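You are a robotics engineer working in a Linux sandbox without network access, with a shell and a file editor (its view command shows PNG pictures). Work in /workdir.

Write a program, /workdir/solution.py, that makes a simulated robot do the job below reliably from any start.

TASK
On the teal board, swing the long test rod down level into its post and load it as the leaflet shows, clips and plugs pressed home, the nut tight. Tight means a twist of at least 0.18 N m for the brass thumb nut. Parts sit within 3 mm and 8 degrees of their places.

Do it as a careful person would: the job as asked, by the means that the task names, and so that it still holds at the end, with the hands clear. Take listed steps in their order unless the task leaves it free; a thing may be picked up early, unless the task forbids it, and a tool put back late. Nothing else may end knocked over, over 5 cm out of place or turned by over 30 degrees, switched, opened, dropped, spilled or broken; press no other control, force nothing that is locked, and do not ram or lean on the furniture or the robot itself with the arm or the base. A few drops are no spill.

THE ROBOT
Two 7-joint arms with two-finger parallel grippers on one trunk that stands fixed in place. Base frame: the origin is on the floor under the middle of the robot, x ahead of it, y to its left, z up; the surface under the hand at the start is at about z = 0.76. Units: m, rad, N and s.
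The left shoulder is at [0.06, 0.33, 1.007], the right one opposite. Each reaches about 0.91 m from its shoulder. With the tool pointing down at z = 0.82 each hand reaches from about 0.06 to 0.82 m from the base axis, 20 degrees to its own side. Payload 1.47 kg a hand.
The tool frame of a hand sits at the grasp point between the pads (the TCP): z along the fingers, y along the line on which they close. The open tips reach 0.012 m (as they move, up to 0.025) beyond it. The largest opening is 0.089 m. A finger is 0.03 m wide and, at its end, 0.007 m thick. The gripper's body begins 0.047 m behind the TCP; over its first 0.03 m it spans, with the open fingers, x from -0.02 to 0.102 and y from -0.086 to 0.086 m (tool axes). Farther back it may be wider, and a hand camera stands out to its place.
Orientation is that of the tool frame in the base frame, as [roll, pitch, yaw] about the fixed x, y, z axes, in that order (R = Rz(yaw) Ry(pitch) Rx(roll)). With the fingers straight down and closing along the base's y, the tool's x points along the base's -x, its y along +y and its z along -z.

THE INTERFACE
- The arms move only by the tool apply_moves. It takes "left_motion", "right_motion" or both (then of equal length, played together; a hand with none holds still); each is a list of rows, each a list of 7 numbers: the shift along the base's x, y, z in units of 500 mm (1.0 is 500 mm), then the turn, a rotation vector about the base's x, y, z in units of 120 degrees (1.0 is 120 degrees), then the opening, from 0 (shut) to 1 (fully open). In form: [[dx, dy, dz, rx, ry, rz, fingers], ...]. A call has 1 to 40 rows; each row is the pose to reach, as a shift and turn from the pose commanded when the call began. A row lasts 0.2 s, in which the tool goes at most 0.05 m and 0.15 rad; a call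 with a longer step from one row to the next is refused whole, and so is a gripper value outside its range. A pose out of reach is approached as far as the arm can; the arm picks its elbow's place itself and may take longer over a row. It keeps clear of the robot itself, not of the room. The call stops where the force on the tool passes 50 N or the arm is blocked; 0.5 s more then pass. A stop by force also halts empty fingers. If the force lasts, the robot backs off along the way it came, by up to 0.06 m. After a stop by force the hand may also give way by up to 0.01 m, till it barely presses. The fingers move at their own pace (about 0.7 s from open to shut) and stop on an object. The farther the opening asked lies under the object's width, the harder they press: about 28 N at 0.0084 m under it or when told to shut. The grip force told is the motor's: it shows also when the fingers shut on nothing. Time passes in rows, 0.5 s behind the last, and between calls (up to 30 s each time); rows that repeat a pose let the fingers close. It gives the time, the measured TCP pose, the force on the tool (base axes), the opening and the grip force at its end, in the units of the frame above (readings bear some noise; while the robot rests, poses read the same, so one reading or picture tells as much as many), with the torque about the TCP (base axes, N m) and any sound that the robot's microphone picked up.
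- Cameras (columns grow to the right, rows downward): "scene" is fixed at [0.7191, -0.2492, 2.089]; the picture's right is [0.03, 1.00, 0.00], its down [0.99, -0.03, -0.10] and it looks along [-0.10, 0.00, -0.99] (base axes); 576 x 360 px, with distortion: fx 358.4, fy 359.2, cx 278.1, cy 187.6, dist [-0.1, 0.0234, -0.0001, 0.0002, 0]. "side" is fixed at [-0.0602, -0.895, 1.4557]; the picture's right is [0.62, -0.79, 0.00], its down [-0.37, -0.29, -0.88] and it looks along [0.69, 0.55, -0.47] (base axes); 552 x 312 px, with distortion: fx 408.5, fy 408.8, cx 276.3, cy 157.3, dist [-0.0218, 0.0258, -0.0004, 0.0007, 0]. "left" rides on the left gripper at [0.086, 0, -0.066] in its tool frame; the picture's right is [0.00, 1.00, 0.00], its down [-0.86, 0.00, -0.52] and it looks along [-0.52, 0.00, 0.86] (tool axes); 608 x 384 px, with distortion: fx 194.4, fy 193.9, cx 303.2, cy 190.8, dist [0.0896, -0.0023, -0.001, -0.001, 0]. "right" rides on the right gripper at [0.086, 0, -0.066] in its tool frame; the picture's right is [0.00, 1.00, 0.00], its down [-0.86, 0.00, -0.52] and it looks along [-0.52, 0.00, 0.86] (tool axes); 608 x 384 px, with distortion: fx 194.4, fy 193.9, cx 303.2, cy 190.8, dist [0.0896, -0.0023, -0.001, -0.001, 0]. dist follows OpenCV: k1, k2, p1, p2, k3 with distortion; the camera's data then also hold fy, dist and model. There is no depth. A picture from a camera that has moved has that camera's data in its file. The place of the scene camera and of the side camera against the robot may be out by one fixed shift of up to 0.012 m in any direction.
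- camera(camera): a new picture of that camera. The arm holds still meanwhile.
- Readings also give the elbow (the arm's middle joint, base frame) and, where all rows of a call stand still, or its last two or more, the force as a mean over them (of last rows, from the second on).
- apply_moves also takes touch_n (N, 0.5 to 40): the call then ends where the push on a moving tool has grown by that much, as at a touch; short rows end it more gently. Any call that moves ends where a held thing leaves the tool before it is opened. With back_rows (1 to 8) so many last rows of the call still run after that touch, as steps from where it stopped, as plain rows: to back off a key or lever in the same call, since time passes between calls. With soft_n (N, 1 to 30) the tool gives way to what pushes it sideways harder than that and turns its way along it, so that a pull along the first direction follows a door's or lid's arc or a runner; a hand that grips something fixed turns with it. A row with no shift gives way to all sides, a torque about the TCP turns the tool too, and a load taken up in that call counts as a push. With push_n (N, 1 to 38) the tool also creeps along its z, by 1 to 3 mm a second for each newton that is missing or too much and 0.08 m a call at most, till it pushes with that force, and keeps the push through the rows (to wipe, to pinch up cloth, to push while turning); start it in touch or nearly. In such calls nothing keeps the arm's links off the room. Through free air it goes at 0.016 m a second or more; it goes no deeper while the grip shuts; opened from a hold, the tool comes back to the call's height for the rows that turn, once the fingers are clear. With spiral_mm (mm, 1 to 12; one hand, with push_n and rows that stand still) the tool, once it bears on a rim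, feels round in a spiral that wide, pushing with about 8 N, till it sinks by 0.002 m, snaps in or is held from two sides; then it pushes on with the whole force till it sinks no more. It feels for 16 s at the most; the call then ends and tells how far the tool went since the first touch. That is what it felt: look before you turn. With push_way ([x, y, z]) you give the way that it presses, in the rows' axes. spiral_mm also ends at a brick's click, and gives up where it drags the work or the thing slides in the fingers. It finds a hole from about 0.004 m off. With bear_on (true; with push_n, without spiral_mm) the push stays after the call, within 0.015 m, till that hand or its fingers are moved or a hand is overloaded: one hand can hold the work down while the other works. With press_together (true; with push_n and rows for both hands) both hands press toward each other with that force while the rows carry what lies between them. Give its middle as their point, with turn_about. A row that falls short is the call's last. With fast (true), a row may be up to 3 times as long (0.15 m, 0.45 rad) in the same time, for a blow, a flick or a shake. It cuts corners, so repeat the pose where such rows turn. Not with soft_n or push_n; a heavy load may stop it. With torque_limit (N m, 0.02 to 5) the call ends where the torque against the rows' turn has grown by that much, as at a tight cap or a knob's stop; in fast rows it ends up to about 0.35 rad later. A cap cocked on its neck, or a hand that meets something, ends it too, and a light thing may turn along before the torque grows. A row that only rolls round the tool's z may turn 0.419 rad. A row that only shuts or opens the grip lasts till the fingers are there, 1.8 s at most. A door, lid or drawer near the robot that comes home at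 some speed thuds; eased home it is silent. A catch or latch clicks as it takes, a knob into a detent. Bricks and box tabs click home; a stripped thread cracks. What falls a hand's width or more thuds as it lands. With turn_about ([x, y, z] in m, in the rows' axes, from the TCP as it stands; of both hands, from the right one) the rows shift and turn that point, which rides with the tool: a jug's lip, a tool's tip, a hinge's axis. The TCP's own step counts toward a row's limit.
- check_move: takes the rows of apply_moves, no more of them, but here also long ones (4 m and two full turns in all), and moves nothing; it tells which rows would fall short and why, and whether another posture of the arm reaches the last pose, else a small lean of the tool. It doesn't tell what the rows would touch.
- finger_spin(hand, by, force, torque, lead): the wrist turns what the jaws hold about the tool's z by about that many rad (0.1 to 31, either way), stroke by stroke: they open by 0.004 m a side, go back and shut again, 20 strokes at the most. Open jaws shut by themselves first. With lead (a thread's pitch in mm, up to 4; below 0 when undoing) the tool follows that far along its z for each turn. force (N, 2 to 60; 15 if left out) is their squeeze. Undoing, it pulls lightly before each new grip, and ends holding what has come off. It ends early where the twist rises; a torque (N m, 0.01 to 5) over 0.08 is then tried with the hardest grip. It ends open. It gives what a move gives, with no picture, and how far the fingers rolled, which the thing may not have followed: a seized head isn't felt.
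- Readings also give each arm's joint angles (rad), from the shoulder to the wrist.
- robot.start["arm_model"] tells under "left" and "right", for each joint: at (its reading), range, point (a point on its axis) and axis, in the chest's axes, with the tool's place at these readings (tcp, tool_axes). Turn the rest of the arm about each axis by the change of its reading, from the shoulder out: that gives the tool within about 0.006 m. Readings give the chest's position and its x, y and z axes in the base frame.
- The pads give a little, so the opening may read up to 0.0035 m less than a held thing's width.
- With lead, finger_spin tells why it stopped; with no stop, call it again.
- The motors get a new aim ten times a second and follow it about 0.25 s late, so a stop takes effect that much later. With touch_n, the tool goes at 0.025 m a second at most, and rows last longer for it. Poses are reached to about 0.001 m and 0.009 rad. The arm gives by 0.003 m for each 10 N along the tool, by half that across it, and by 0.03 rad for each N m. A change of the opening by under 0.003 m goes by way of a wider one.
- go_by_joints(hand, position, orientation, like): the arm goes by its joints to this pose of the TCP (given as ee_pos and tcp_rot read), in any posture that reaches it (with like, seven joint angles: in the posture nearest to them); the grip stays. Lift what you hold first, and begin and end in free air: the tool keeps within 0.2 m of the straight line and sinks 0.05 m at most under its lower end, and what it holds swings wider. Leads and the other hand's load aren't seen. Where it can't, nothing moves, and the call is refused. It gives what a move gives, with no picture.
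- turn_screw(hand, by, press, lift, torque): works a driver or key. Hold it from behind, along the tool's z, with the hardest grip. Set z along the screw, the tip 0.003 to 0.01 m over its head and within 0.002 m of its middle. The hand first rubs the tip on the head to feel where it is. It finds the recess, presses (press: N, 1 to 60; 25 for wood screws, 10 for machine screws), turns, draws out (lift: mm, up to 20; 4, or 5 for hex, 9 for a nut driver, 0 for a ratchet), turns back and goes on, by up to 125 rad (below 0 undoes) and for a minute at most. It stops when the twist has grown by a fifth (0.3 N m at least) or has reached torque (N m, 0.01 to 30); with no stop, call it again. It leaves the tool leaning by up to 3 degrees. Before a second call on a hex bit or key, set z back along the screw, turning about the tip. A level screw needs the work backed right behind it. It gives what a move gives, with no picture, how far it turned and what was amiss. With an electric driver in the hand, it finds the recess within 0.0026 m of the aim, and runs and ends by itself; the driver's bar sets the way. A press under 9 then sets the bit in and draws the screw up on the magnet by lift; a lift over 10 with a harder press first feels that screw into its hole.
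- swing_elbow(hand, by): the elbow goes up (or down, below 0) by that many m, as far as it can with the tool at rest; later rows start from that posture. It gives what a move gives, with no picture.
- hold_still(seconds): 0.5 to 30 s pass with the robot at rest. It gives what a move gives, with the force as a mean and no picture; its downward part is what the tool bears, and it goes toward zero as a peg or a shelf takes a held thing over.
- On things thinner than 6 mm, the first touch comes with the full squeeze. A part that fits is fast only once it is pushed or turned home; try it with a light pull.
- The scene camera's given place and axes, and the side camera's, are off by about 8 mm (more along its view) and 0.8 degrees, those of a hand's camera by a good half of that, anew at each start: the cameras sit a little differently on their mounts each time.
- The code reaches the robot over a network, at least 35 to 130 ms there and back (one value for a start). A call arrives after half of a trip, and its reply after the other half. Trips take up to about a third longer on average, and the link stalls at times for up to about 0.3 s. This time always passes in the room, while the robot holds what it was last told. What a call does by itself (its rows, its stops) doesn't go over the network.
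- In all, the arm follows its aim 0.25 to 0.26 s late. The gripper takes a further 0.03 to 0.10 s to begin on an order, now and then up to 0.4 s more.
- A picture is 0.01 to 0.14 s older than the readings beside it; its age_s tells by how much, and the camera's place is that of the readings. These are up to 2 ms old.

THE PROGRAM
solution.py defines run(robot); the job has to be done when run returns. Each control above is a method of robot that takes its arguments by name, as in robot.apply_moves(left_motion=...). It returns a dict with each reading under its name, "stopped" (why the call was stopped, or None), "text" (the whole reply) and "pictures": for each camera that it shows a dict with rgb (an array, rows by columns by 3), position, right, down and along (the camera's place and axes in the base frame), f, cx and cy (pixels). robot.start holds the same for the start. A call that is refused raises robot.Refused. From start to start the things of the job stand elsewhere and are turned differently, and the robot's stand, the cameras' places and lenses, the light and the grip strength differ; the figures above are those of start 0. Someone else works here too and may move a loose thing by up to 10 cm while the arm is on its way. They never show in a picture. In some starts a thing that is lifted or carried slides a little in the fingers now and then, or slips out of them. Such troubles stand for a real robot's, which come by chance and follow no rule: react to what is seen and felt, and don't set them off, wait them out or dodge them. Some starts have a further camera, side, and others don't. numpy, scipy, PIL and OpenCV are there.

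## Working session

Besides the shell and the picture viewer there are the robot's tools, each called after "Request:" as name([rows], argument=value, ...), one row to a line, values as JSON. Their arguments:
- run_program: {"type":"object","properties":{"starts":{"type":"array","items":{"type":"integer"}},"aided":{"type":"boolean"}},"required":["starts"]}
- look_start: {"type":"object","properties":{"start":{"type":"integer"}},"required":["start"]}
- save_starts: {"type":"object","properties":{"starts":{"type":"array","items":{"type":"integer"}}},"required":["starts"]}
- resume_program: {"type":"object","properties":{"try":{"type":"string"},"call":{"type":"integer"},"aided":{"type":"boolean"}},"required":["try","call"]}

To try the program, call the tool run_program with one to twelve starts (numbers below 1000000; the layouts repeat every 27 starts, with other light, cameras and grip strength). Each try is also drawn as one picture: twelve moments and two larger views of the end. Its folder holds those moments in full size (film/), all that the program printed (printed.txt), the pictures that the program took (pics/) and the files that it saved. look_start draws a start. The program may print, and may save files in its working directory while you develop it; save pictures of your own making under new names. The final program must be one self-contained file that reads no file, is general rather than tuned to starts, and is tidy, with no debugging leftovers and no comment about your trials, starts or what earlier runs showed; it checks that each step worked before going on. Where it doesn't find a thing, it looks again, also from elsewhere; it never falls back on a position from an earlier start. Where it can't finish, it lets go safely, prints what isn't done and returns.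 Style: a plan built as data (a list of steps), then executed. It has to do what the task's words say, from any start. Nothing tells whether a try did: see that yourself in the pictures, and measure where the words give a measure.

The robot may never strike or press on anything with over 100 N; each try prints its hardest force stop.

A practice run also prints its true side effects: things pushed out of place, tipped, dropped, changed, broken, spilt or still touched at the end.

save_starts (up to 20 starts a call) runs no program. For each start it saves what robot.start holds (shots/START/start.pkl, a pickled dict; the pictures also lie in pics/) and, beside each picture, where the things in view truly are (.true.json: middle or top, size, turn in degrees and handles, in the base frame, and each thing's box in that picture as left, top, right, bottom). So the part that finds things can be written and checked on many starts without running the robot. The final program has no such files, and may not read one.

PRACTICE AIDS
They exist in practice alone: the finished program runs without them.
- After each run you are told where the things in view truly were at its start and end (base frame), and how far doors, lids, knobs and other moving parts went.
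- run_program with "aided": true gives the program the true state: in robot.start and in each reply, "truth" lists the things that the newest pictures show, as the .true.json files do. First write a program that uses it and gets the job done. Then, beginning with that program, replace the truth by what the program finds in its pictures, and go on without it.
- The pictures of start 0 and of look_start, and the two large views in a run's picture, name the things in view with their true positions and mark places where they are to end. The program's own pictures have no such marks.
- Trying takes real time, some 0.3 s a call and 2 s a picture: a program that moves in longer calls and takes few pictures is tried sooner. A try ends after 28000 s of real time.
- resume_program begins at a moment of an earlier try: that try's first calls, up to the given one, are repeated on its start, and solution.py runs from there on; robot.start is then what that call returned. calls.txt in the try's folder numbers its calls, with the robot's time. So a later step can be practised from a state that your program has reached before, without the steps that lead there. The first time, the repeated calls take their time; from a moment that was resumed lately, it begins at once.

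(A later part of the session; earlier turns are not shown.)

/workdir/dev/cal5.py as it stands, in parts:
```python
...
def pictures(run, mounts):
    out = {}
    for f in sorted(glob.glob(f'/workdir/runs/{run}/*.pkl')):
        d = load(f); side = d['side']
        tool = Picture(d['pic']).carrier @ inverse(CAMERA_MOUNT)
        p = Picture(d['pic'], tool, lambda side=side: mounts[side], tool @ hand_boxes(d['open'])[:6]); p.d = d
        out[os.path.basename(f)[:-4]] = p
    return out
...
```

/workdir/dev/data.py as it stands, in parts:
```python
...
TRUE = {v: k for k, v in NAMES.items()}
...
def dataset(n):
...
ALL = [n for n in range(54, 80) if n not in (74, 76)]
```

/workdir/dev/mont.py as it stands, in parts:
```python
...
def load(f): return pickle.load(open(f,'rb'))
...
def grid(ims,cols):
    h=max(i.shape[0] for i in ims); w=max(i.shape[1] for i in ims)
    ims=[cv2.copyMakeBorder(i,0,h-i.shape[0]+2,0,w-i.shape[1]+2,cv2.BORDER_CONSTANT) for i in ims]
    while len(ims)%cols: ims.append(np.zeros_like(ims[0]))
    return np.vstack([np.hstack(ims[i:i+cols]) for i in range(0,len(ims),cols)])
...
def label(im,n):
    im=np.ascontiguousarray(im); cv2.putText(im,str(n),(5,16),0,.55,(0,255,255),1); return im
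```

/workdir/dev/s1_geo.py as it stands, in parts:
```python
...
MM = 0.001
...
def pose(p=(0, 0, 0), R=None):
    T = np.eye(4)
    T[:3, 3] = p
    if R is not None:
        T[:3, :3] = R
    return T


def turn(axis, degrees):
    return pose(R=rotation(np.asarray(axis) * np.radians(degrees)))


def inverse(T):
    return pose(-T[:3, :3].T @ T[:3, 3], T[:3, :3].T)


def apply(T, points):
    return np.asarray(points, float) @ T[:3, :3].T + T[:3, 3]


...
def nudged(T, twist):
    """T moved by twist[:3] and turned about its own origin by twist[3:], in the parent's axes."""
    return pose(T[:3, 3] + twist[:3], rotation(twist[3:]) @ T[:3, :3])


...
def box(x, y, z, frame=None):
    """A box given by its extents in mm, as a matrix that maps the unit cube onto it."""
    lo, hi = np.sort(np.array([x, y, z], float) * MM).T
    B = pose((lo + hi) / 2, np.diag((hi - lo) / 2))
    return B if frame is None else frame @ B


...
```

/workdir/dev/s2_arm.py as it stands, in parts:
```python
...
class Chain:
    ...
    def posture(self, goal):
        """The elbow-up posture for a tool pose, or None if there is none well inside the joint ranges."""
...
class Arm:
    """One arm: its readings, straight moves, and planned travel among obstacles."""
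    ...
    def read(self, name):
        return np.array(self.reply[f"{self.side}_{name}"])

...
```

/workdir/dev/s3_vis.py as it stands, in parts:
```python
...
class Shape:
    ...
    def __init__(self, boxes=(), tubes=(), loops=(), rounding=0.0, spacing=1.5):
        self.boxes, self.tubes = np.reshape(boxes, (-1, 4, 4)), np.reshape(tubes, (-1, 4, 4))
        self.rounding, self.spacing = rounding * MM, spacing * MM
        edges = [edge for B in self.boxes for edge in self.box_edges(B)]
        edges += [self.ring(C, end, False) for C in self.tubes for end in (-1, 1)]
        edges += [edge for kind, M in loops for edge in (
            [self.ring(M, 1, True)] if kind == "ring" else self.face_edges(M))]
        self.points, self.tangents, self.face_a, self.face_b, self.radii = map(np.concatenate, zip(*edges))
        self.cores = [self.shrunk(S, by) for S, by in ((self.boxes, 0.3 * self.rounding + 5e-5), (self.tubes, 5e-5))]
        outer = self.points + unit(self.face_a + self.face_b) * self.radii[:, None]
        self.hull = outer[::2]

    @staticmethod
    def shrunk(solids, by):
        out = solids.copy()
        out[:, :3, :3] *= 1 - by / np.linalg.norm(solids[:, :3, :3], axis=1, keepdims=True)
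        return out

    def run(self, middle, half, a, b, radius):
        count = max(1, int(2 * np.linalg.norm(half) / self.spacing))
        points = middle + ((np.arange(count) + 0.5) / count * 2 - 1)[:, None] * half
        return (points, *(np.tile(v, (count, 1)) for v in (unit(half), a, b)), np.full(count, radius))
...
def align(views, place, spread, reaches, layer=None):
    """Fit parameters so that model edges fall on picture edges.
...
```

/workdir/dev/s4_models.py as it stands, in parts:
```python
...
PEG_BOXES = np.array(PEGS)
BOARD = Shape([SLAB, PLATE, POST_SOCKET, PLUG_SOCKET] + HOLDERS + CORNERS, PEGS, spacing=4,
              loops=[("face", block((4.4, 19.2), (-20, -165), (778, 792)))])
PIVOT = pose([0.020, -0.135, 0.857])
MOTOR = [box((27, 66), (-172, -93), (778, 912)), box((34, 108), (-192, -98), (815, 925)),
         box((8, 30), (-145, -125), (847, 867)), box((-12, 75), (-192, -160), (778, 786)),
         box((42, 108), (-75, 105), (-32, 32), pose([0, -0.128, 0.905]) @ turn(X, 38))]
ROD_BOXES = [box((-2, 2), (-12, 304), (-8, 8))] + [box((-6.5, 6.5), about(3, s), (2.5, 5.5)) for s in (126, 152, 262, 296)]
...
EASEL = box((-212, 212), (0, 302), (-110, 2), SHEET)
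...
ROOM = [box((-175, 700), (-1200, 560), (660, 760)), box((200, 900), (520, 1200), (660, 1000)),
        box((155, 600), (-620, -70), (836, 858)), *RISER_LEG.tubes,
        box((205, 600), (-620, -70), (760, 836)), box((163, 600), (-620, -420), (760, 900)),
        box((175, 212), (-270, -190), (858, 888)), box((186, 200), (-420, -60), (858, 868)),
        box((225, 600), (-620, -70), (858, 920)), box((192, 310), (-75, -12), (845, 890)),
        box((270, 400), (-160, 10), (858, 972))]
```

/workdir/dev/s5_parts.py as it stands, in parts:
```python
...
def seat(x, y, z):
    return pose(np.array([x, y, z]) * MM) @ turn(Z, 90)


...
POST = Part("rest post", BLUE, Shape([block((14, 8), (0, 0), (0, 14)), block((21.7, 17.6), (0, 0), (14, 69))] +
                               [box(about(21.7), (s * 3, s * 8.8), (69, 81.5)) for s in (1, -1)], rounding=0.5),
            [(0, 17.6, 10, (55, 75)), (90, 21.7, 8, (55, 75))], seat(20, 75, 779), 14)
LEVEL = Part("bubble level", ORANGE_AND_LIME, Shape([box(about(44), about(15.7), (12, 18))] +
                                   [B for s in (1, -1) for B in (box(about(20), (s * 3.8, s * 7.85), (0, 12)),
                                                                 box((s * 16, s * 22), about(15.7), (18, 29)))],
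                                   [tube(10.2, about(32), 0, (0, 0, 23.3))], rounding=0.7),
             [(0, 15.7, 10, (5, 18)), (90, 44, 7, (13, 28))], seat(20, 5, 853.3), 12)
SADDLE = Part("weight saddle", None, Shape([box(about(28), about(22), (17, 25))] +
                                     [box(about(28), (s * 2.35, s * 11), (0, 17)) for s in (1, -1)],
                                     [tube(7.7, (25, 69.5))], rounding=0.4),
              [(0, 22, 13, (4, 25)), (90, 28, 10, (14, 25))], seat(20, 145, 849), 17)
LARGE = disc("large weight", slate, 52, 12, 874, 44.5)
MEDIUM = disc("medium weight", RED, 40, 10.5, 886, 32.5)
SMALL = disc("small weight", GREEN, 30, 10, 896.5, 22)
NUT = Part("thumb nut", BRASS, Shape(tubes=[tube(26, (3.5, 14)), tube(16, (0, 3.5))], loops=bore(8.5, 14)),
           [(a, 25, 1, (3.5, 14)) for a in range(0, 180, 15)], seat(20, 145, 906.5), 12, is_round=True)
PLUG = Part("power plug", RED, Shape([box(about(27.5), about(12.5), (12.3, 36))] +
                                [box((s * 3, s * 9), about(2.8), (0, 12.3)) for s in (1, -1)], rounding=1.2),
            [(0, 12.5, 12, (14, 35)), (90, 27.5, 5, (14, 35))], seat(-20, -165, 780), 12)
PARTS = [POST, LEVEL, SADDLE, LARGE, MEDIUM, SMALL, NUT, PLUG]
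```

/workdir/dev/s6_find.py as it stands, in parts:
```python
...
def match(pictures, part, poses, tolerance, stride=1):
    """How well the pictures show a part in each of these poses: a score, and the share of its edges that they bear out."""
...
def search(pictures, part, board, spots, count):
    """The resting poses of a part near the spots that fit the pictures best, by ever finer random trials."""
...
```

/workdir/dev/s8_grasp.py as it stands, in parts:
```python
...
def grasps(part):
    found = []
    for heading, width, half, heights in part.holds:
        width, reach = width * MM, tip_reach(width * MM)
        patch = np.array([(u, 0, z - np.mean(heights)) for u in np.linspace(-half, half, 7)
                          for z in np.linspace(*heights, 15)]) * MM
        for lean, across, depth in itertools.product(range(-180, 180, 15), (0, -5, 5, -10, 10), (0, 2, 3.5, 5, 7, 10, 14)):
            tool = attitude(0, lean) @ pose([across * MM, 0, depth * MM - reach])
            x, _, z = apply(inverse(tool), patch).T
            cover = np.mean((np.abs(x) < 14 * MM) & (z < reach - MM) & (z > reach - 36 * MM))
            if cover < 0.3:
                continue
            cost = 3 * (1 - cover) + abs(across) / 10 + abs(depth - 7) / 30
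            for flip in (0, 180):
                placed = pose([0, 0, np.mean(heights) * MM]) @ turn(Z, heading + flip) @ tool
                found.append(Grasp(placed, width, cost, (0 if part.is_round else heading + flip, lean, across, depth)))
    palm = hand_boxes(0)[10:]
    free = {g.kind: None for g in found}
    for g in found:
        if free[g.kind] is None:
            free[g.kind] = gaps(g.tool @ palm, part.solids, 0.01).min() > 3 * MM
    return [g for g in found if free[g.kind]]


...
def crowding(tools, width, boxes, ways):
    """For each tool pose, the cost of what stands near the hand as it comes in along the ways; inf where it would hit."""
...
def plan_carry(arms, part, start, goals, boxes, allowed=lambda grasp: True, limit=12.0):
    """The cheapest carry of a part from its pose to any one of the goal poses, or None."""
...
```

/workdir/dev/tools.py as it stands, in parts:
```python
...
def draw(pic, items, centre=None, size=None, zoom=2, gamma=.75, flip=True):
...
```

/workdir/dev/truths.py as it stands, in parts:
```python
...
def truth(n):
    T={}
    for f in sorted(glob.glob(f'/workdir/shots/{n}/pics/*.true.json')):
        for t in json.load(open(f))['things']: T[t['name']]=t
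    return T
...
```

View /workdir/view/a.png

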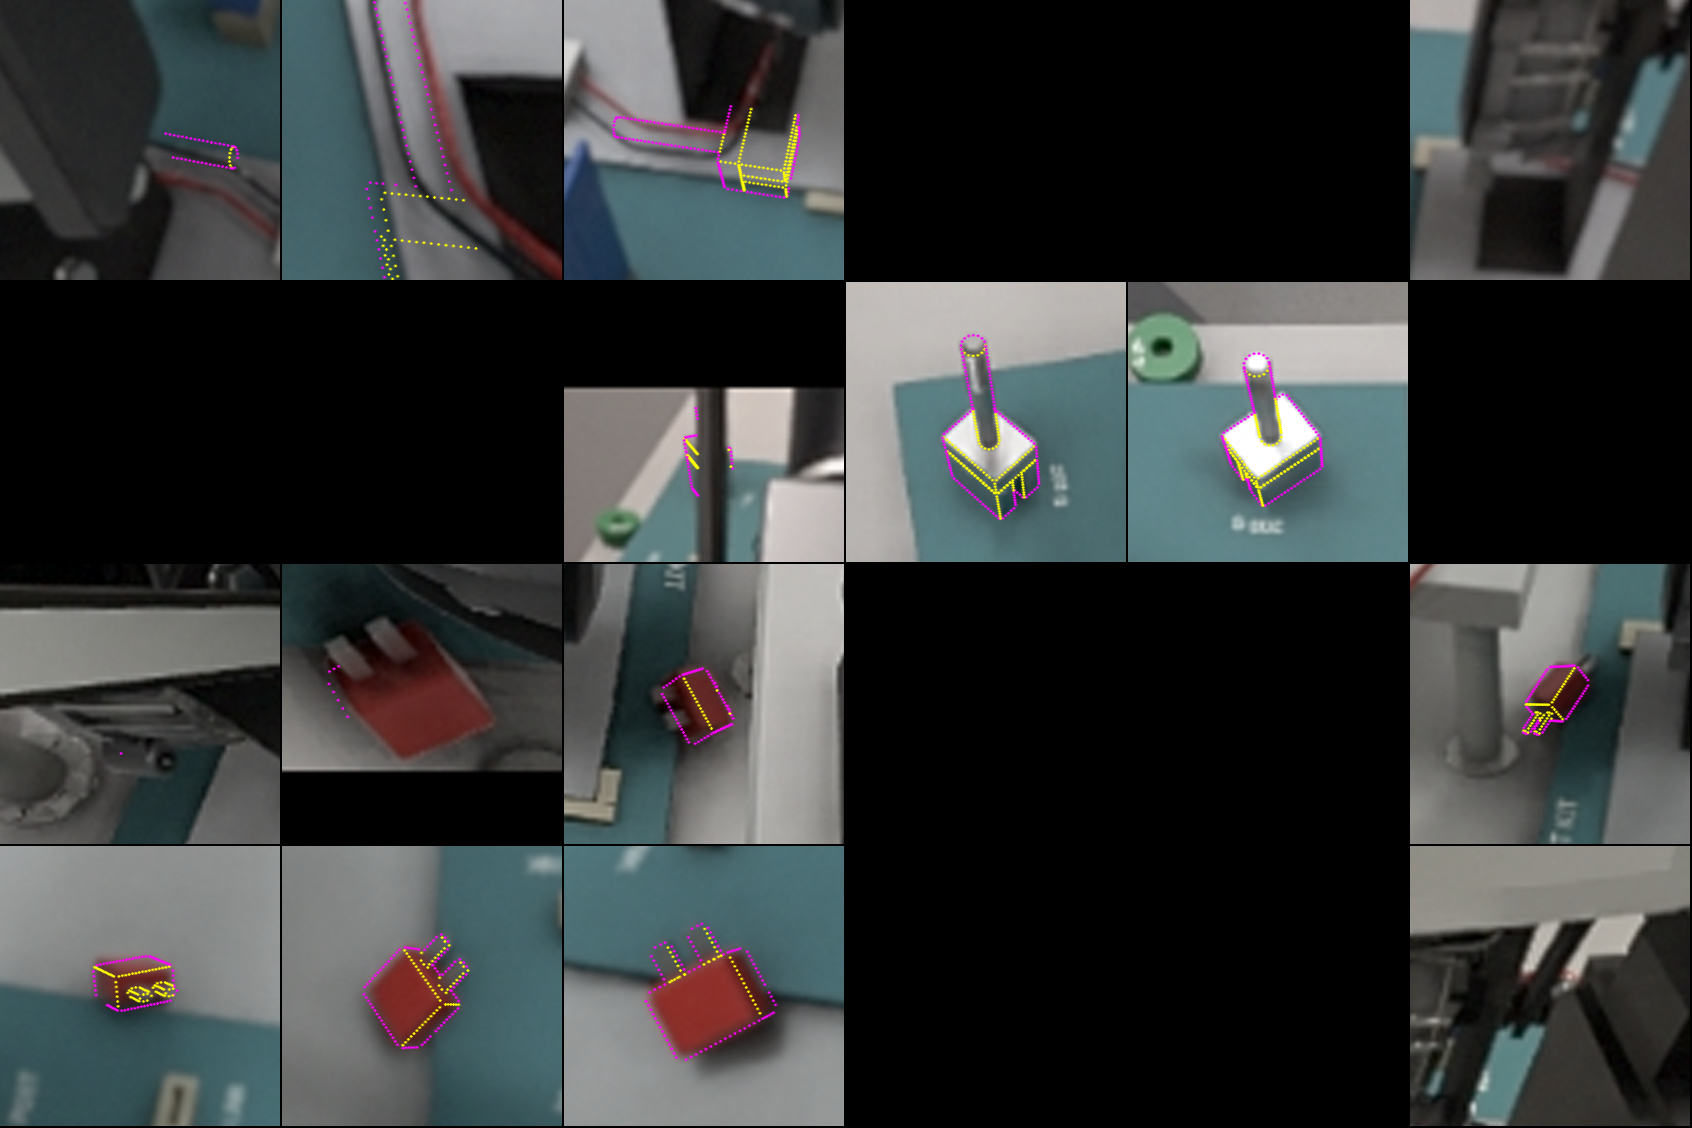

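```bash
cd /workdir; python3 - <<'EOF'
s = open('dev/s3_vis.py').read()
s = s.replace('''        self.points, self.tangents, self.face_a, self.face_b, self.radii = map(np.concatenate, zip(*edges))
''', '''        points, tangents, a, b, radii = map(np.concatenate, zip(*edges))
        step = radii[:, None] + 0.2 * MM
        left, right, beyond = (self.contains(points + step * way) for way in (a - 0.5 * b, b - 0.5 * a, a + b))
        real = (left == right) | beyond | ((a * b).sum(1) > 0.9)
        self.points, self.tangents, self.face_a, self.face_b, self.radii = (v[real] for v in (points, tangents, a, b, radii))
''')
s = s.replace('''    @staticmethod
    def shrunk(''', '''    def contains(self, points):
        return np.any([np.abs(apply(np.linalg.inv(B), points)).max(1) < 1 for B in self.boxes] + [np.zeros(len(points), bool)], 0)

    @staticmethod
    def shrunk(''')
open('dev/s3_vis.py', 'w').write(s)
s = open('dev/s6_find.py').read()
s += '''

def about_middle(part, T, twist):
    """A part's pose moved by twist[:3] and turned about its middle by twist[3:]."""
    return nudged(T @ pose(part.middle), twist) @ pose(-part.middle)


def sharpen(pictures, part, T):
    """A part's pose, fitted closely to the edges in the pictures."""
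    x = align([(p, part.shape) for p in pictures], lambda x, i: inverse(pictures[i].camera) @ about_middle(part, T, x),
              [0.002] * 3 + [0.1] * 3, (3, 2, 1.5, 1.5))
    return about_middle(part, T, x)
'''
open('dev/s6_find.py', 'w').write(s)
EOF
cat > dev/f4.py <<'EOF'
exec(open('/workdir/dev/data.py').read())
import time
out = {}
for n in [int(a) for a in sys.argv[2:]] or ALL:
    d = dataset(n); B = d['board']; line = f'{n}'; t0 = time.time(); rng = np.random.default_rng(n)
    for part in [LEVEL, MEDIUM, SMALL, NUT, PLUG, LARGE, SADDLE]:
        ps = [p for p in d['pics'] if p.name == part.name]
        if len(ps) < 2: line += ' | -'; continue
        t = ps[-1].truth[TRUE[part]]; true = np.array(t['centre'])
        if np.linalg.norm(true - [p for p in d['pics'] if p.name == 'ov'][-1].truth[TRUE[part]]['centre']) > .003: line += ' | moved'; continue
        spots = true + rng.normal(0, .003, 3) + rng.normal(0, .004, (100, 3))
        Ts = [sharpen(ps, part, T) for T in search(ps, part, B, spots, 8000)[:3]]
        sc, share = match(ps, part, np.array(Ts), 0.6 * MM); k = np.argmax(sc); T = Ts[k]; out[n, part.name] = T, Ts, sc
        c = apply(T, part.middle); err = np.linalg.norm(c - true) * 1000
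        tilt = np.degrees(np.arccos(T[2, 2])); dt = min(abs(tilt - t['tilt']), abs(180 - tilt - t['tilt'])) if part in (LARGE, MEDIUM, SMALL) else abs(tilt - t['tilt'])
        line += f' | {part.name.split()[-1 if "weight" not in part.name[3:] else 0][:4]} {err:.1f} t{dt:.0f} {share[k]:.2f}' + (' !!' if err > 2 or dt > 4 else '')
    print(line, f'{time.time() - t0:.0f}s', flush=True)
pickle.dump(out, open(f'/tmp/close{sys.argv[1]}.pk', 'wb'))
EOF
(python3 dev/f4.py a 54 55 56 57 58 59 60 61 62 63 64 65 > /tmp/a.txt 2>&1 & python3 dev/f4.py b 66 67 68 69 70 71 72 73 75 77 78 79 > /tmp/b.txt 2>&1; wait); cat /tmp/a.txt /tmp/b.txt
```

```text
54 | leve 0.4 t1 0.78 | medi 0.7 t2 0.81 | smal 0.7 t0 0.90 | nut 0.8 t0 0.84 | plug 0.5 t0 0.78 | larg 0.4 t1 0.81 | sadd 1.4 t0 0.48 14s
55 | leve 0.6 t1 0.85 | medi 0.4 t1 1.05 | moved | nut 0.5 t0 0.88 | plug 0.4 t1 0.70 | larg 0.3 t0 0.79 | sadd 1.3 t0 0.43 8s
56 | leve 0.8 t2 0.79 | medi 0.8 t0 1.07 | smal 0.7 t0 0.97 | nut 0.5 t1 0.78 | plug 0.3 t0 0.88 | larg 0.7 t0 0.83 | sadd 1.2 t1 0.38 10s
57 | leve 0.7 t1 0.77 | medi 1.0 t1 0.87 | smal 0.4 t2 0.90 | nut 3.6 t75 0.81 !! | plug 0.8 t1 0.61 | larg 0.1 t0 0.86 | sadd 1.6 t0 0.49 8s
58 | leve 0.5 t0 0.72 | medi 0.2 t1 1.03 | smal 0.5 t0 0.94 | nut 0.6 t1 0.87 | plug 1.2 t0 0.76 | moved | sadd 1.2 t0 0.51 8s
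59 | leve 0.3 t1 0.81 | medi 0.9 t1 1.06 | smal 0.5 t1 0.89 | nut 0.4 t1 0.82 | plug 1.2 t1 0.90 | larg 1.4 t1 0.79 | sadd 0.5 t0 0.54 10s
60 | leve 0.7 t0 0.77 | medi 0.3 t1 1.01 | smal 0.7 t1 0.79 | nut 0.8 t2 0.87 | plug 1.2 t1 0.77 | larg 0.9 t1 0.80 | sadd 1.7 t0 0.42 10s
61 | leve 0.4 t1 0.79 | medi 0.6 t1 1.04 | smal 0.5 t0 0.90 | nut 1.9 t5 0.87 !! | plug 0.4 t1 0.91 | larg 0.6 t1 0.81 | sadd 1.2 t0 0.44 10s
62 | leve 0.8 t0 0.78 | medi 0.7 t1 1.01 | smal 0.4 t1 0.88 | nut 0.5 t2 0.76 | plug 1.8 t1 0.75 | larg 0.5 t0 0.86 | sadd 1.4 t1 0.52 10s
63 | leve 0.7 t3 0.77 | medi 0.5 t0 0.98 | smal 0.3 t1 0.85 | nut 0.6 t2 0.84 | plug 0.8 t2 0.75 | larg 0.4 t0 0.93 | sadd 1.1 t1 0.52 10s
64 | leve 0.6 t3 0.75 | medi 1.0 t1 1.02 | smal 0.7 t2 0.94 | nut 1.4 t2 0.76 | plug 0.7 t1 0.95 | larg 1.2 t0 0.94 | sadd 0.9 t1 0.58 9s
65 | leve 1.0 t1 0.74 | medi 1.1 t1 1.05 | smal 0.9 t1 0.83 | nut 1.2 t4 0.84 | plug 0.9 t2 0.81 | larg 0.7 t1 0.82 | sadd 1.1 t1 0.54 10s
66 | leve 1.3 t0 0.82 | medi 0.6 t0 0.95 | smal 0.7 t0 0.94 | nut 0.7 t1 0.76 | plug 0.7 t1 0.81 | larg 0.9 t1 0.59 | sadd 0.9 t0 0.52 14s
67 | leve 0.7 t0 0.83 | medi 1.2 t0 1.01 | smal 0.5 t1 0.92 | nut 0.4 t1 0.89 | plug 1.0 t2 0.69 | larg 1.0 t0 0.75 | sadd 1.0 t1 0.47 10s
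68 | leve 1.9 t0 0.76 | medi 1.1 t0 1.00 | smal 0.6 t1 0.82 | nut 1.2 t0 0.78 | plug 1.2 t2 0.72 | larg 1.1 t1 0.83 | sadd 1.4 t1 0.41 9s
69 | leve 1.1 t1 0.84 | medi 1.1 t1 1.09 | smal 0.3 t1 0.94 | nut 0.8 t3 0.89 | plug 1.3 t2 0.77 | larg 0.5 t0 0.86 | sadd 0.4 t1 0.54 8s
70 | leve 1.0 t0 0.70 | medi 1.1 t0 0.99 | smal 0.3 t0 0.75 | nut 0.5 t2 0.78 | plug 1.1 t2 0.81 | larg 1.1 t1 0.91 | sadd 1.1 t1 0.49 10s
71 | leve 0.6 t0 0.85 | medi 0.8 t0 1.02 | smal 0.3 t1 0.83 | nut 0.4 t2 0.86 | plug 1.1 t1 0.89 | larg 0.5 t1 0.76 | sadd 0.5 t0 0.46 10s
72 | leve 0.9 t1 0.73 | moved | smal 0.4 t0 0.87 | nut 0.9 t1 0.89 | plug 2.0 t6 0.74 !! | larg 0.7 t0 0.94 | sadd 0.6 t1 0.53 8s
73 | leve 0.7 t0 0.73 | medi 1.1 t0 1.03 | smal 0.8 t1 0.89 | nut 0.4 t0 0.81 | plug 0.5 t3 0.65 | larg 1.1 t0 0.91 | - 9s
75 | leve 0.4 t1 0.77 | medi 1.1 t1 0.97 | smal 0.9 t1 0.91 | nut 0.4 t2 0.69 | plug 0.6 t1 0.78 | larg 1.0 t1 0.81 | sadd 1.0 t0 0.34 10s
77 | leve 1.0 t0 0.89 | medi 1.1 t0 1.09 | smal 0.3 t1 0.86 | nut 0.6 t2 0.76 | plug 0.5 t2 0.37 | larg 1.3 t0 0.85 | sadd 0.9 t1 0.47 10s
78 | leve 1.4 t1 0.76 | medi 1.3 t1 1.02 | smal 1.6 t1 0.91 | nut 0.8 t3 0.85 | plug 0.8 t2 0.86 | larg 1.6 t1 0.70 | sadd 0.9 t0 0.47 11s
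79 | leve 0.7 t1 0.78 | medi 1.2 t1 0.97 | smal 0.9 t2 0.87 | nut 0.4 t1 0.89 | moved | larg 1.5 t2 0.62 | sadd 1.0 t1 0.37 8s
```

```bash
cd /workdir; cat > dev/f5.py <<'EOF'
exec(open('/workdir/dev/data.py').read())
out = {**pickle.load(open('/tmp/closea.pk', 'rb')), **pickle.load(open('/tmp/closeb.pk', 'rb'))}
ims = []
for n, part in [(57, NUT), (55, NUT), (61, NUT), (67, NUT), (68, NUT), (78, NUT), (54, NUT), (72, PLUG), (77, PLUG)]:
    d = dataset(n); ps = [p for p in d['pics'] if p.name == part.name]; T, Ts, sc = out[n, part.name]
    print(n, sc, [np.degrees(np.arccos(t[2, 2])).round() for t in Ts])
    c = apply(T, part.middle)
    for p in ps: ims += [label(draw(p, it, c, (75, 75), zoom=3), str(n)) for it in ([], [(part.shape, T)])]
cv2.imwrite('/workdir/view/a.png', grid(ims, 8))
EOF
python3 dev/f5.py
```

```text
57 [234.74 215.54] [np.float64(127.0), np.float64(53.0)]
55 [218.76 138.62 152.14] [np.float64(56.0), np.float64(38.0), np.float64(135.0)]
61 [148.06 128.72 125.  ] [np.float64(85.0), np.float64(54.0), np.float64(89.0)]
67 [215.16 158.7  163.97] [np.float64(53.0), np.float64(142.0), np.float64(29.0)]
68 [193.04 156.54] [np.float64(90.0), np.float64(93.0)]
78 [187.06 125.62] [np.float64(53.0), np.float64(132.0)]
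54 [198.63 166.33 183.15] [np.float64(25.0), np.float64(152.0), np.float64(27.0)]
72 [208.61 212.28 210.82] [np.float64(91.0), np.float64(84.0), np.float64(86.0)]
77 [54.55 39.81 26.05] [np.float64(92.0), np.float64(85.0), np.float64(67.0)]
```

View /workdir/view/a.png

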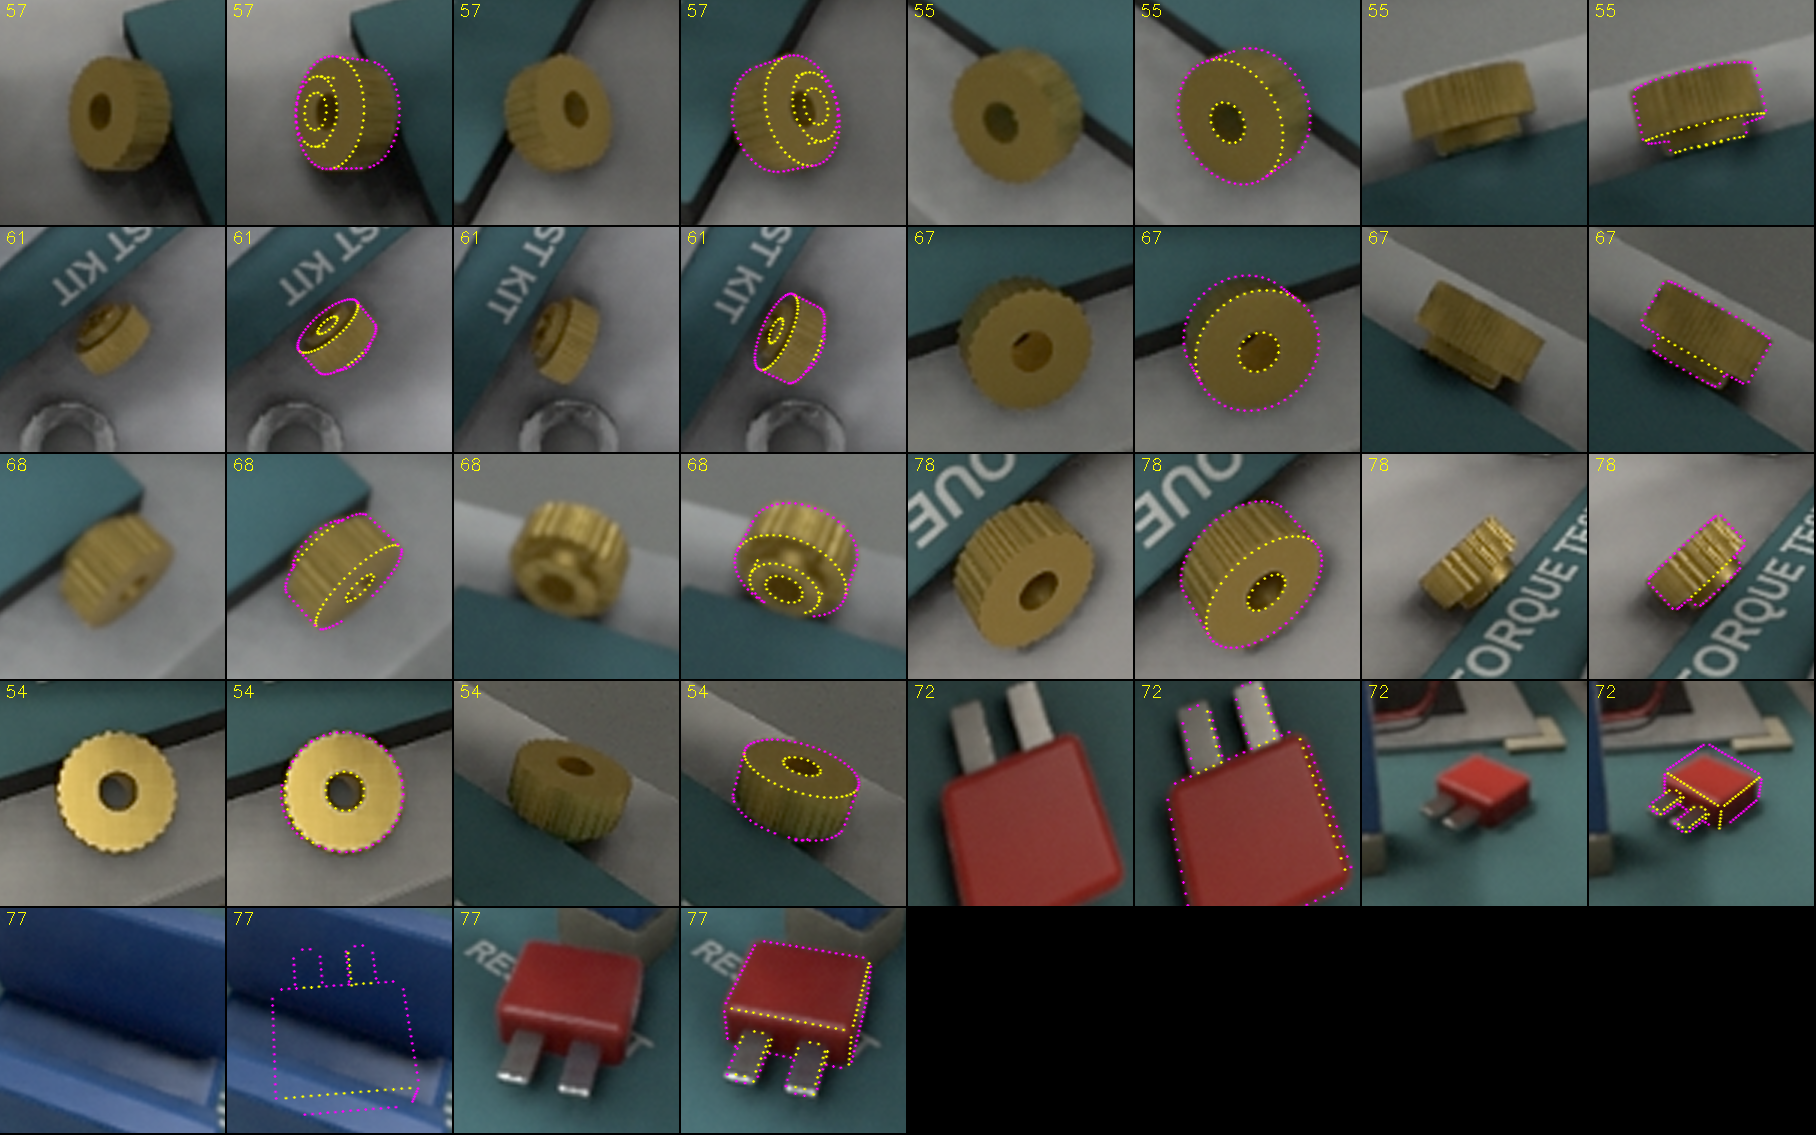

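```bash
cd /workdir
cp /tmp/closea.pk /tmp/closeb.pk dev/
cat > dev/g1.py <<'EOF'
exec(open('/workdir/dev/data.py').read())
import time
out = {**pickle.load(open('/workdir/dev/closea.pk', 'rb')), **pickle.load(open('/workdir/dev/closeb.pk', 'rb'))}
def world(n):
    d = dataset(n); start = pickle.load(open(f'/workdir/shots/{n % 27}/start.pkl', 'rb'))
    arms = [Arm(types.SimpleNamespace(start=start), s, None) for s in ('left', 'right')]
    B = d['board']; places = {p: out[n, p.name][0] for p in PARTS if (n, p.name) in out}; places[POST] = B @ seat(30, -260, 773)
    def boxes(without, rod):
        return np.concatenate([B @ np.concatenate([MOTOR, ROOM, PIVOT @ turn(X, rod) @ np.array(ROD_BOXES), BOARD.boxes, PEG_BOXES]), [d['leaflet'] @ EASEL], [a.chain.column for a in arms]] + [T @ p.solids for p, T in places.items() if p is not without])
    return arms, B, places, boxes
if __name__ == '__main__':
  for n in [int(a) for a in sys.argv[1:]] or ALL:
    arms, B, places, boxes = world(n); line = f'{n % 27:2d}'; t0 = time.time()
    for part in PARTS:
        if part in places:
            c = plan_carry(arms, part, places[part], [B @ part.seat @ S for S in part.turns], boxes(part, 54.8 if part is POST else 0))
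            tilt = np.degrees(np.arccos(min(1, places[part][2, 2])))
            line += f' | {part.name.split()[-1 if "weight" not in part.name[3:] else 0][:3]} t{tilt:.0f} ' + (f'{c.arm.side[0]} {c.cost:.1f} {c.grasp.kind[0]},{c.grasp.kind[1]}' if c else 'NONE!!')
        places[part] = B @ part.seat
    print(line, f'{time.time() - t0:.0f}s', flush=True)
EOF
(python3 dev/g1.py 54 55 56 57 58 59 60 61 62 63 64 65 > /tmp/a.txt 2>&1 & python3 dev/g1.py 66 67 68 69 70 71 72 73 75 77 78 79 > /tmp/b.txt 2>&1; wait); cat /tmp/a.txt /tmp/b.txt
```

```text
 0 | pos t0 r 2.9 0,-15 | lev t1 r 2.7 180,-15 | sad t0 l 1.9 270,0 | lar t179 NONE!! | med t2 l 1.7 0,0 | sma t0 l 1.8 0,0 | nut t25 l 2.1 0,0 | plu t90 NONE!! 17s
 1 | pos t0 r 1.3 0,-30 | lev t1 r 3.8 0,-15 | sad t0 l 1.6 180,0 | lar t0 l 1.4 0,0 | med t1 l 2.0 0,0 | nut t56 r 2.6 0,15 | plu t91 NONE!! 5s
 2 | pos t0 l 2.0 90,15 | lev t2 r 1.6 270,-15 | sad t1 l 1.6 180,0 | lar t180 NONE!! | med t180 NONE!! | sma t0 l 2.5 0,0 | nut t1 r 1.6 0,0 | plu t90 NONE!! 9s
 3 | pos t0 r 1.6 0,-30 | lev t1 l 1.7 270,15 | sad t0 r 1.5 0,0 | lar t180 NONE!! | med t159 NONE!! | sma t2 r 2.9 0,0 | nut t127 NONE!! | plu t116 NONE!! 7s
 4 | pos t0 r 1.2 0,-30 | lev t0 r 1.8 90,15 | sad t0 r 1.6 0,0 | med t179 NONE!! | sma t0 l 1.8 0,0 | nut t1 l 0.8 0,0 | plu t94 NONE!! 3s
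 5 | pos t0 r 1.3 0,-30 | lev t1 r 1.9 270,-15 | sad t0 l 1.5 0,0 | lar t179 NONE!! | med t31 l 2.4 0,0 | sma t52 r 2.8 0,0 | nut t1 r 1.8 0,0 | plu t1 NONE!! 10s
 6 | pos t0 r 1.3 0,-30 | lev t90 r 5.0 90,60 | sad t90 NONE!! | lar t1 r 1.2 0,0 | med t179 NONE!! | sma t179 NONE!! | nut t2 l 1.8 0,0 | plu t80 l 6.6 90,75 3s
 7 | pos t0 r 1.3 0,-30 | lev t1 r 1.6 90,-15 | sad t0 r 1.6 0,0 | lar t179 NONE!! | med t156 NONE!! | sma t180 NONE!! | nut t85 NONE!! | plu t89 NONE!! 3s
 8 | pos t0 l 2.0 90,15 | lev t0 l 1.6 270,15 | sad t89 NONE!! | lar t0 l 1.2 0,0 | med t1 l 2.0 0,0 | sma t179 NONE!! | nut t2 l 0.9 0,0 | plu t91 NONE!! 5s
 9 | pos t0 l 2.0 90,15 | lev t3 r 1.8 90,-15 | sad t1 l 1.8 0,0 | lar t180 NONE!! | med t158 NONE!! | sma t1 l 3.8 0,-15 | nut t2 l 1.9 0,-15 | plu t92 NONE!! 8s
10 | pos t0 r 2.9 0,-15 | lev t3 r 4.8 180,-30 | sad t1 l 1.6 0,0 | lar t0 l 1.2 0,0 | med t1 l 1.6 0,0 | sma t2 l 1.9 0,0 | nut t2 l 0.7 0,0 | plu t1 l 1.6 270,-15 9s
11 | pos t0 r 1.3 0,-30 | lev t91 r 5.3 90,60 | sad t1 l 1.5 0,0 | lar t179 NONE!! | med t179 NONE!! | sma t179 NONE!! | nut t4 l 0.8 0,0 | plu t2 NONE!! 6s
12 | pos t0 r 1.3 0,-30 | lev t0 r 1.7 270,15 | sad t0 r 1.6 0,0 | lar t1 l 1.3 0,0 | med t180 NONE!! | sma t135 NONE!! | nut t1 r 0.8 0,0 | plu t1 r 2.6 90,-15 13s
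13 | pos t0 r 1.3 0,-30 | lev t0 r 2.1 0,-15 | sad t1 l 1.9 0,0 | lar t180 NONE!! | med t0 r 1.5 0,0 | sma t1 l 1.7 0,0 | nut t53 l 2.5 0,15 | plu t92 NONE!! 5s
14 | pos t0 l 1.6 270,-30 | lev t0 l 1.6 90,-15 | sad t1 l 1.6 180,0 | lar t1 l 1.1 0,0 | med t180 NONE!! | sma t1 l 1.7 0,0 | nut t90 l 5.6 0,75 | plu t118 NONE!! 6s
15 | pos t0 r 1.2 0,-30 | lev t1 l 1.6 90,-15 | sad t91 l 5.7 270,-30 | lar t0 r 1.3 0,0 | med t1 r 1.7 0,0 | sma t179 NONE!! | nut t3 l 0.9 0,0 | plu t92 NONE!! 3s
16 | pos t0 r 1.3 0,-30 | lev t90 NONE!! | sad t1 l 1.7 0,0 | lar t1 l 1.1 0,0 | med t155 NONE!! | sma t48 l 4.3 0,30 | nut t2 r 0.8 0,0 | plu t92 NONE!! 4s
17 | pos t0 r 1.3 0,-30 | lev t0 r 1.7 90,-15 | sad t90 l 6.1 270,-30 | lar t179 NONE!! | med t0 l 1.6 0,0 | sma t1 l 1.7 0,0 | nut t2 l 1.4 0,0 | plu t89 NONE!! 4s
18 | pos t0 l 1.6 270,-30 | lev t1 r 2.1 0,-15 | sad t1 l 1.9 180,0 | lar t0 l 1.2 0,0 | sma t37 l 2.4 0,0 | nut t1 l 0.8 0,0 | plu t84 NONE!! 8s
19 | pos t0 r 1.3 0,-30 | lev t90 NONE!! | lar t180 NONE!! | med t23 l 2.1 0,0 | sma t150 NONE!! | nut t0 r 1.7 0,0 | plu t81 NONE!! 2s
21 | pos t0 r 1.3 0,-30 | lev t1 r 2.0 90,-15 | sad t0 l 5.5 180,45 | lar t1 r 1.2 0,0 | med t179 NONE!! | sma t139 NONE!! | nut t2 r 1.0 0,0 | plu t91 NONE!! 3s
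23 | pos t0 l 2.1 90,15 | lev t0 r 5.8 90,60 | sad t1 l 1.7 180,0 | lar t154 NONE!! | med t0 l 1.5 0,0 | sma t1 l 2.5 0,0 | nut t2 l 0.9 0,0 | plu t92 NONE!! 12s
24 | pos t0 r 1.8 0,-15 | lev t1 r 1.6 90,15 | sad t0 l 1.6 180,0 | lar t160 NONE!! | med t1 l 1.5 0,0 | sma t1 l 2.9 0,0 | nut t53 NONE!! | plu t92 NONE!! 10s
25 | pos t0 r 1.3 0,-30 | lev t91 r 5.6 90,60 | sad t1 l 1.8 180,0 | lar t2 l 1.2 0,0 | med t155 NONE!! | sma t178 NONE!! | nut t1 r 1.9 0,0 3s
```

```bash
cd /workdir; cat > dev/g2.py <<'EOF'
exec(open('/workdir/dev/g1.py').read().replace("__main__", "x"))
arms, B, places, boxes = world(55)
part = PLUG
for p in PARTS: places[p] = B @ p.seat
bx = boxes(PLUG, 0); floor = np.array([box((-500, 500), (-500, 500), (-100, 0))])
lying = [pose([0, 0, .00625]) @ turn(X, s) for s in (90, -90)]
for lean in range(-90, 91, 15):
    G = [g for g in grasps(part) if g.kind[0] == 90 and g.kind[1] == lean]
    okp = [g for g in G if any(np.isfinite(crowding(T @ g.tool, g.width, floor, -(T @ g.tool)[:3, 2]))[0] for T in lying)]
    rows = []
    for S in part.turns:
        ok = [g for g in okp if np.isfinite(crowding(B @ part.seat @ S @ g.tool, g.width, bx, Z))[0]]
        okall = [g for g in G if np.isfinite(crowding(B @ part.seat @ S @ g.tool, g.width, bx, Z))[0]]
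        if okall:
            g = (ok or okall)[0]; t = part.seat @ S @ g.tool
            reach = {a.side[0]: ''.join('x' if a.chain.posture(pose([xc, yc, 0]) @ t) is not None else '.' for xc in (.445, .495, .545, .595) for yc in (-.13, -.03, .07)) for a in arms}
            rows.append(f'z{t[:3, 2].round(2)} cam{t[:3, 0].round(2)} place {len(okall)} both {len(ok)} best {min([g.cost for g in ok] or [9]):.1f} {reach}')
    print(lean, len(G), 'pick', len(okp), *rows, sep='\n    ' if rows else ' ')
print(arms[0].chain.low, arms[0].chain.high)
EOF
python3 dev/g2.py
```

```text
-90 33 pick 18
-75 34 pick 5
-60 34 pick 1
-45
    34
    pick
    0
    z[ 0.71 -0.   -0.71] cam[-0.71  0.   -0.71] place 12 both 0 best 9.0 {'l': 'xxxxxxxxxxxx', 'r': '..x..x..x.xx'}
-30
    34
    pick
    0
    z[ 0.5  -0.   -0.87] cam[-0.87  0.   -0.5 ] place 17 both 0 best 9.0 {'l': 'xxxxxxxxx.xx', 'r': '..x..x......'}
-15
    35
    pick
    0
    z[ 0.26 -0.   -0.97] cam[-0.97  0.   -0.26] place 25 both 0 best 9.0 {'l': 'xxxxxx.xx.xx', 'r': '.xx.xx.xx.xx'}
0 35 pick 0
15 35 pick 0
30
    34
    pick
    0
    z[ 0.5  -0.   -0.87] cam[ 0.87 -0.    0.5 ] place 13 both 0 best 9.0 {'l': 'xxxxxxxxx.xx', 'r': '..x..x......'}
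45
    34
    pick
    0
    z[ 0.71 -0.   -0.71] cam[ 0.71 -0.    0.71] place 12 both 0 best 9.0 {'l': 'xxxxxxxxxxxx', 'r': '..x..x..x.xx'}
60
    34
    pick
    1
    z[ 0.87 -0.   -0.5 ] cam[ 0.5  -0.    0.87] place 9 both 0 best 9.0 {'l': 'xxxxxxxxxxxx', 'r': '..x..x..x..x'}
75
    34
    pick
    5
    z[ 0.97 -0.   -0.26] cam[ 0.26 -0.    0.97] place 10 both 0 best 9.0 {'l': 'xxxxxxxxxxxx', 'r': '............'}
90 33 pick 18
[-3.05 -2.02 -3.05 -0.05 -3.05 -1.66 -3.05] [3.05 2.06 3.05 3.16 3.05 3.11 3.05]
```

```bash
cd /workdir; python3 - <<'EOF'
s = open('dev/s8_grasp.py').read()
s = s.replace("(0, -5, 5, -10, 10), (0, 2, 3.5, 5, 7, 10, 14)", "(0, -5, 5, -9, 9, -12, 12, -15, 15), (0, 2, 3.5, 5, 7, 10, 14)")
s = s.replace("cover = np.mean((np.abs(x) < 14 * MM) & (z < reach - MM) & (z > reach - 36 * MM))", "cover = np.mean((np.abs(x) < 14.5 * MM) & (z < reach - 0.5 * MM) & (z > reach - 36 * MM))")
open('dev/s8_grasp.py', 'w').write(s)
EOF
python3 dev/g2.py | tr '\n' ' ' | sed 's/    */ /g; s/} /}\n/g'
```

```text
-90 57 pick 30 -75 59 pick 9 -60 59 pick 5 -45 57 pick 2 z[ 0.71 -0. -0.71] cam[-0.71  0. -0.71] place 24 both 1 best 3.2 {'l': 'xxxxxxxxxxxx', 'r': '..x..x..x.xx'}
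-30 58 pick 3 z[ 0.5  -0. -0.87] cam[-0.87  0. -0.5 ] place 27 both 2 best 3.1 {'l': 'xxxxxxxxx.xx', 'r': '..x..x......'}
-15 57 pick 0 z[ 0.26 -0. -0.97] cam[-0.97  0. -0.26] place 31 both 0 best 9.0 {'l': 'xxxxxx.xx.xx', 'r': '.xx.xx.xx.xx'}
0 55 pick 0 z[ 0. -0. -1.] cam[-1.  0. -0.] place 2 both 0 best 9.0 {'l': 'xxx.xx.xx..x', 'r': '.xx.xx..x..x'}
15 57 pick 0 30 58 pick 0 z[ 0.5  -0. -0.87] cam[ 0.87 -0. 0.5 ] place 20 both 0 best 9.0 {'l': 'xxxxxxxxx.xx', 'r': '..x..x......'}
45 57 pick 0 z[ 0.71 -0. -0.71] cam[ 0.71 -0. 0.71] place 24 both 0 best 9.0 {'l': 'xxxxxxxxxxxx', 'r': '..x..x..x.xx'}
60 58 pick 4 z[ 0.87 -0. -0.5 ] cam[ 0.5  -0. 0.87] place 23 both 0 best 9.0 {'l': 'xxxxxxxxxxxx', 'r': '..x..x..x..x'}
75 59 pick 9 z[ 0.97 -0. -0.26] cam[ 0.26 -0. 0.97] place 23 both 0 best 9.0 {'l': 'xxxxxxxxxxxx', 'r': '............'}
90 57 pick 30 [-3.05 -2.02 -3.05 -0.05 -3.05 -1.66 -3.05] [3.05 2.06 3.05 3.16 3.05 3.11 3.05] 
```

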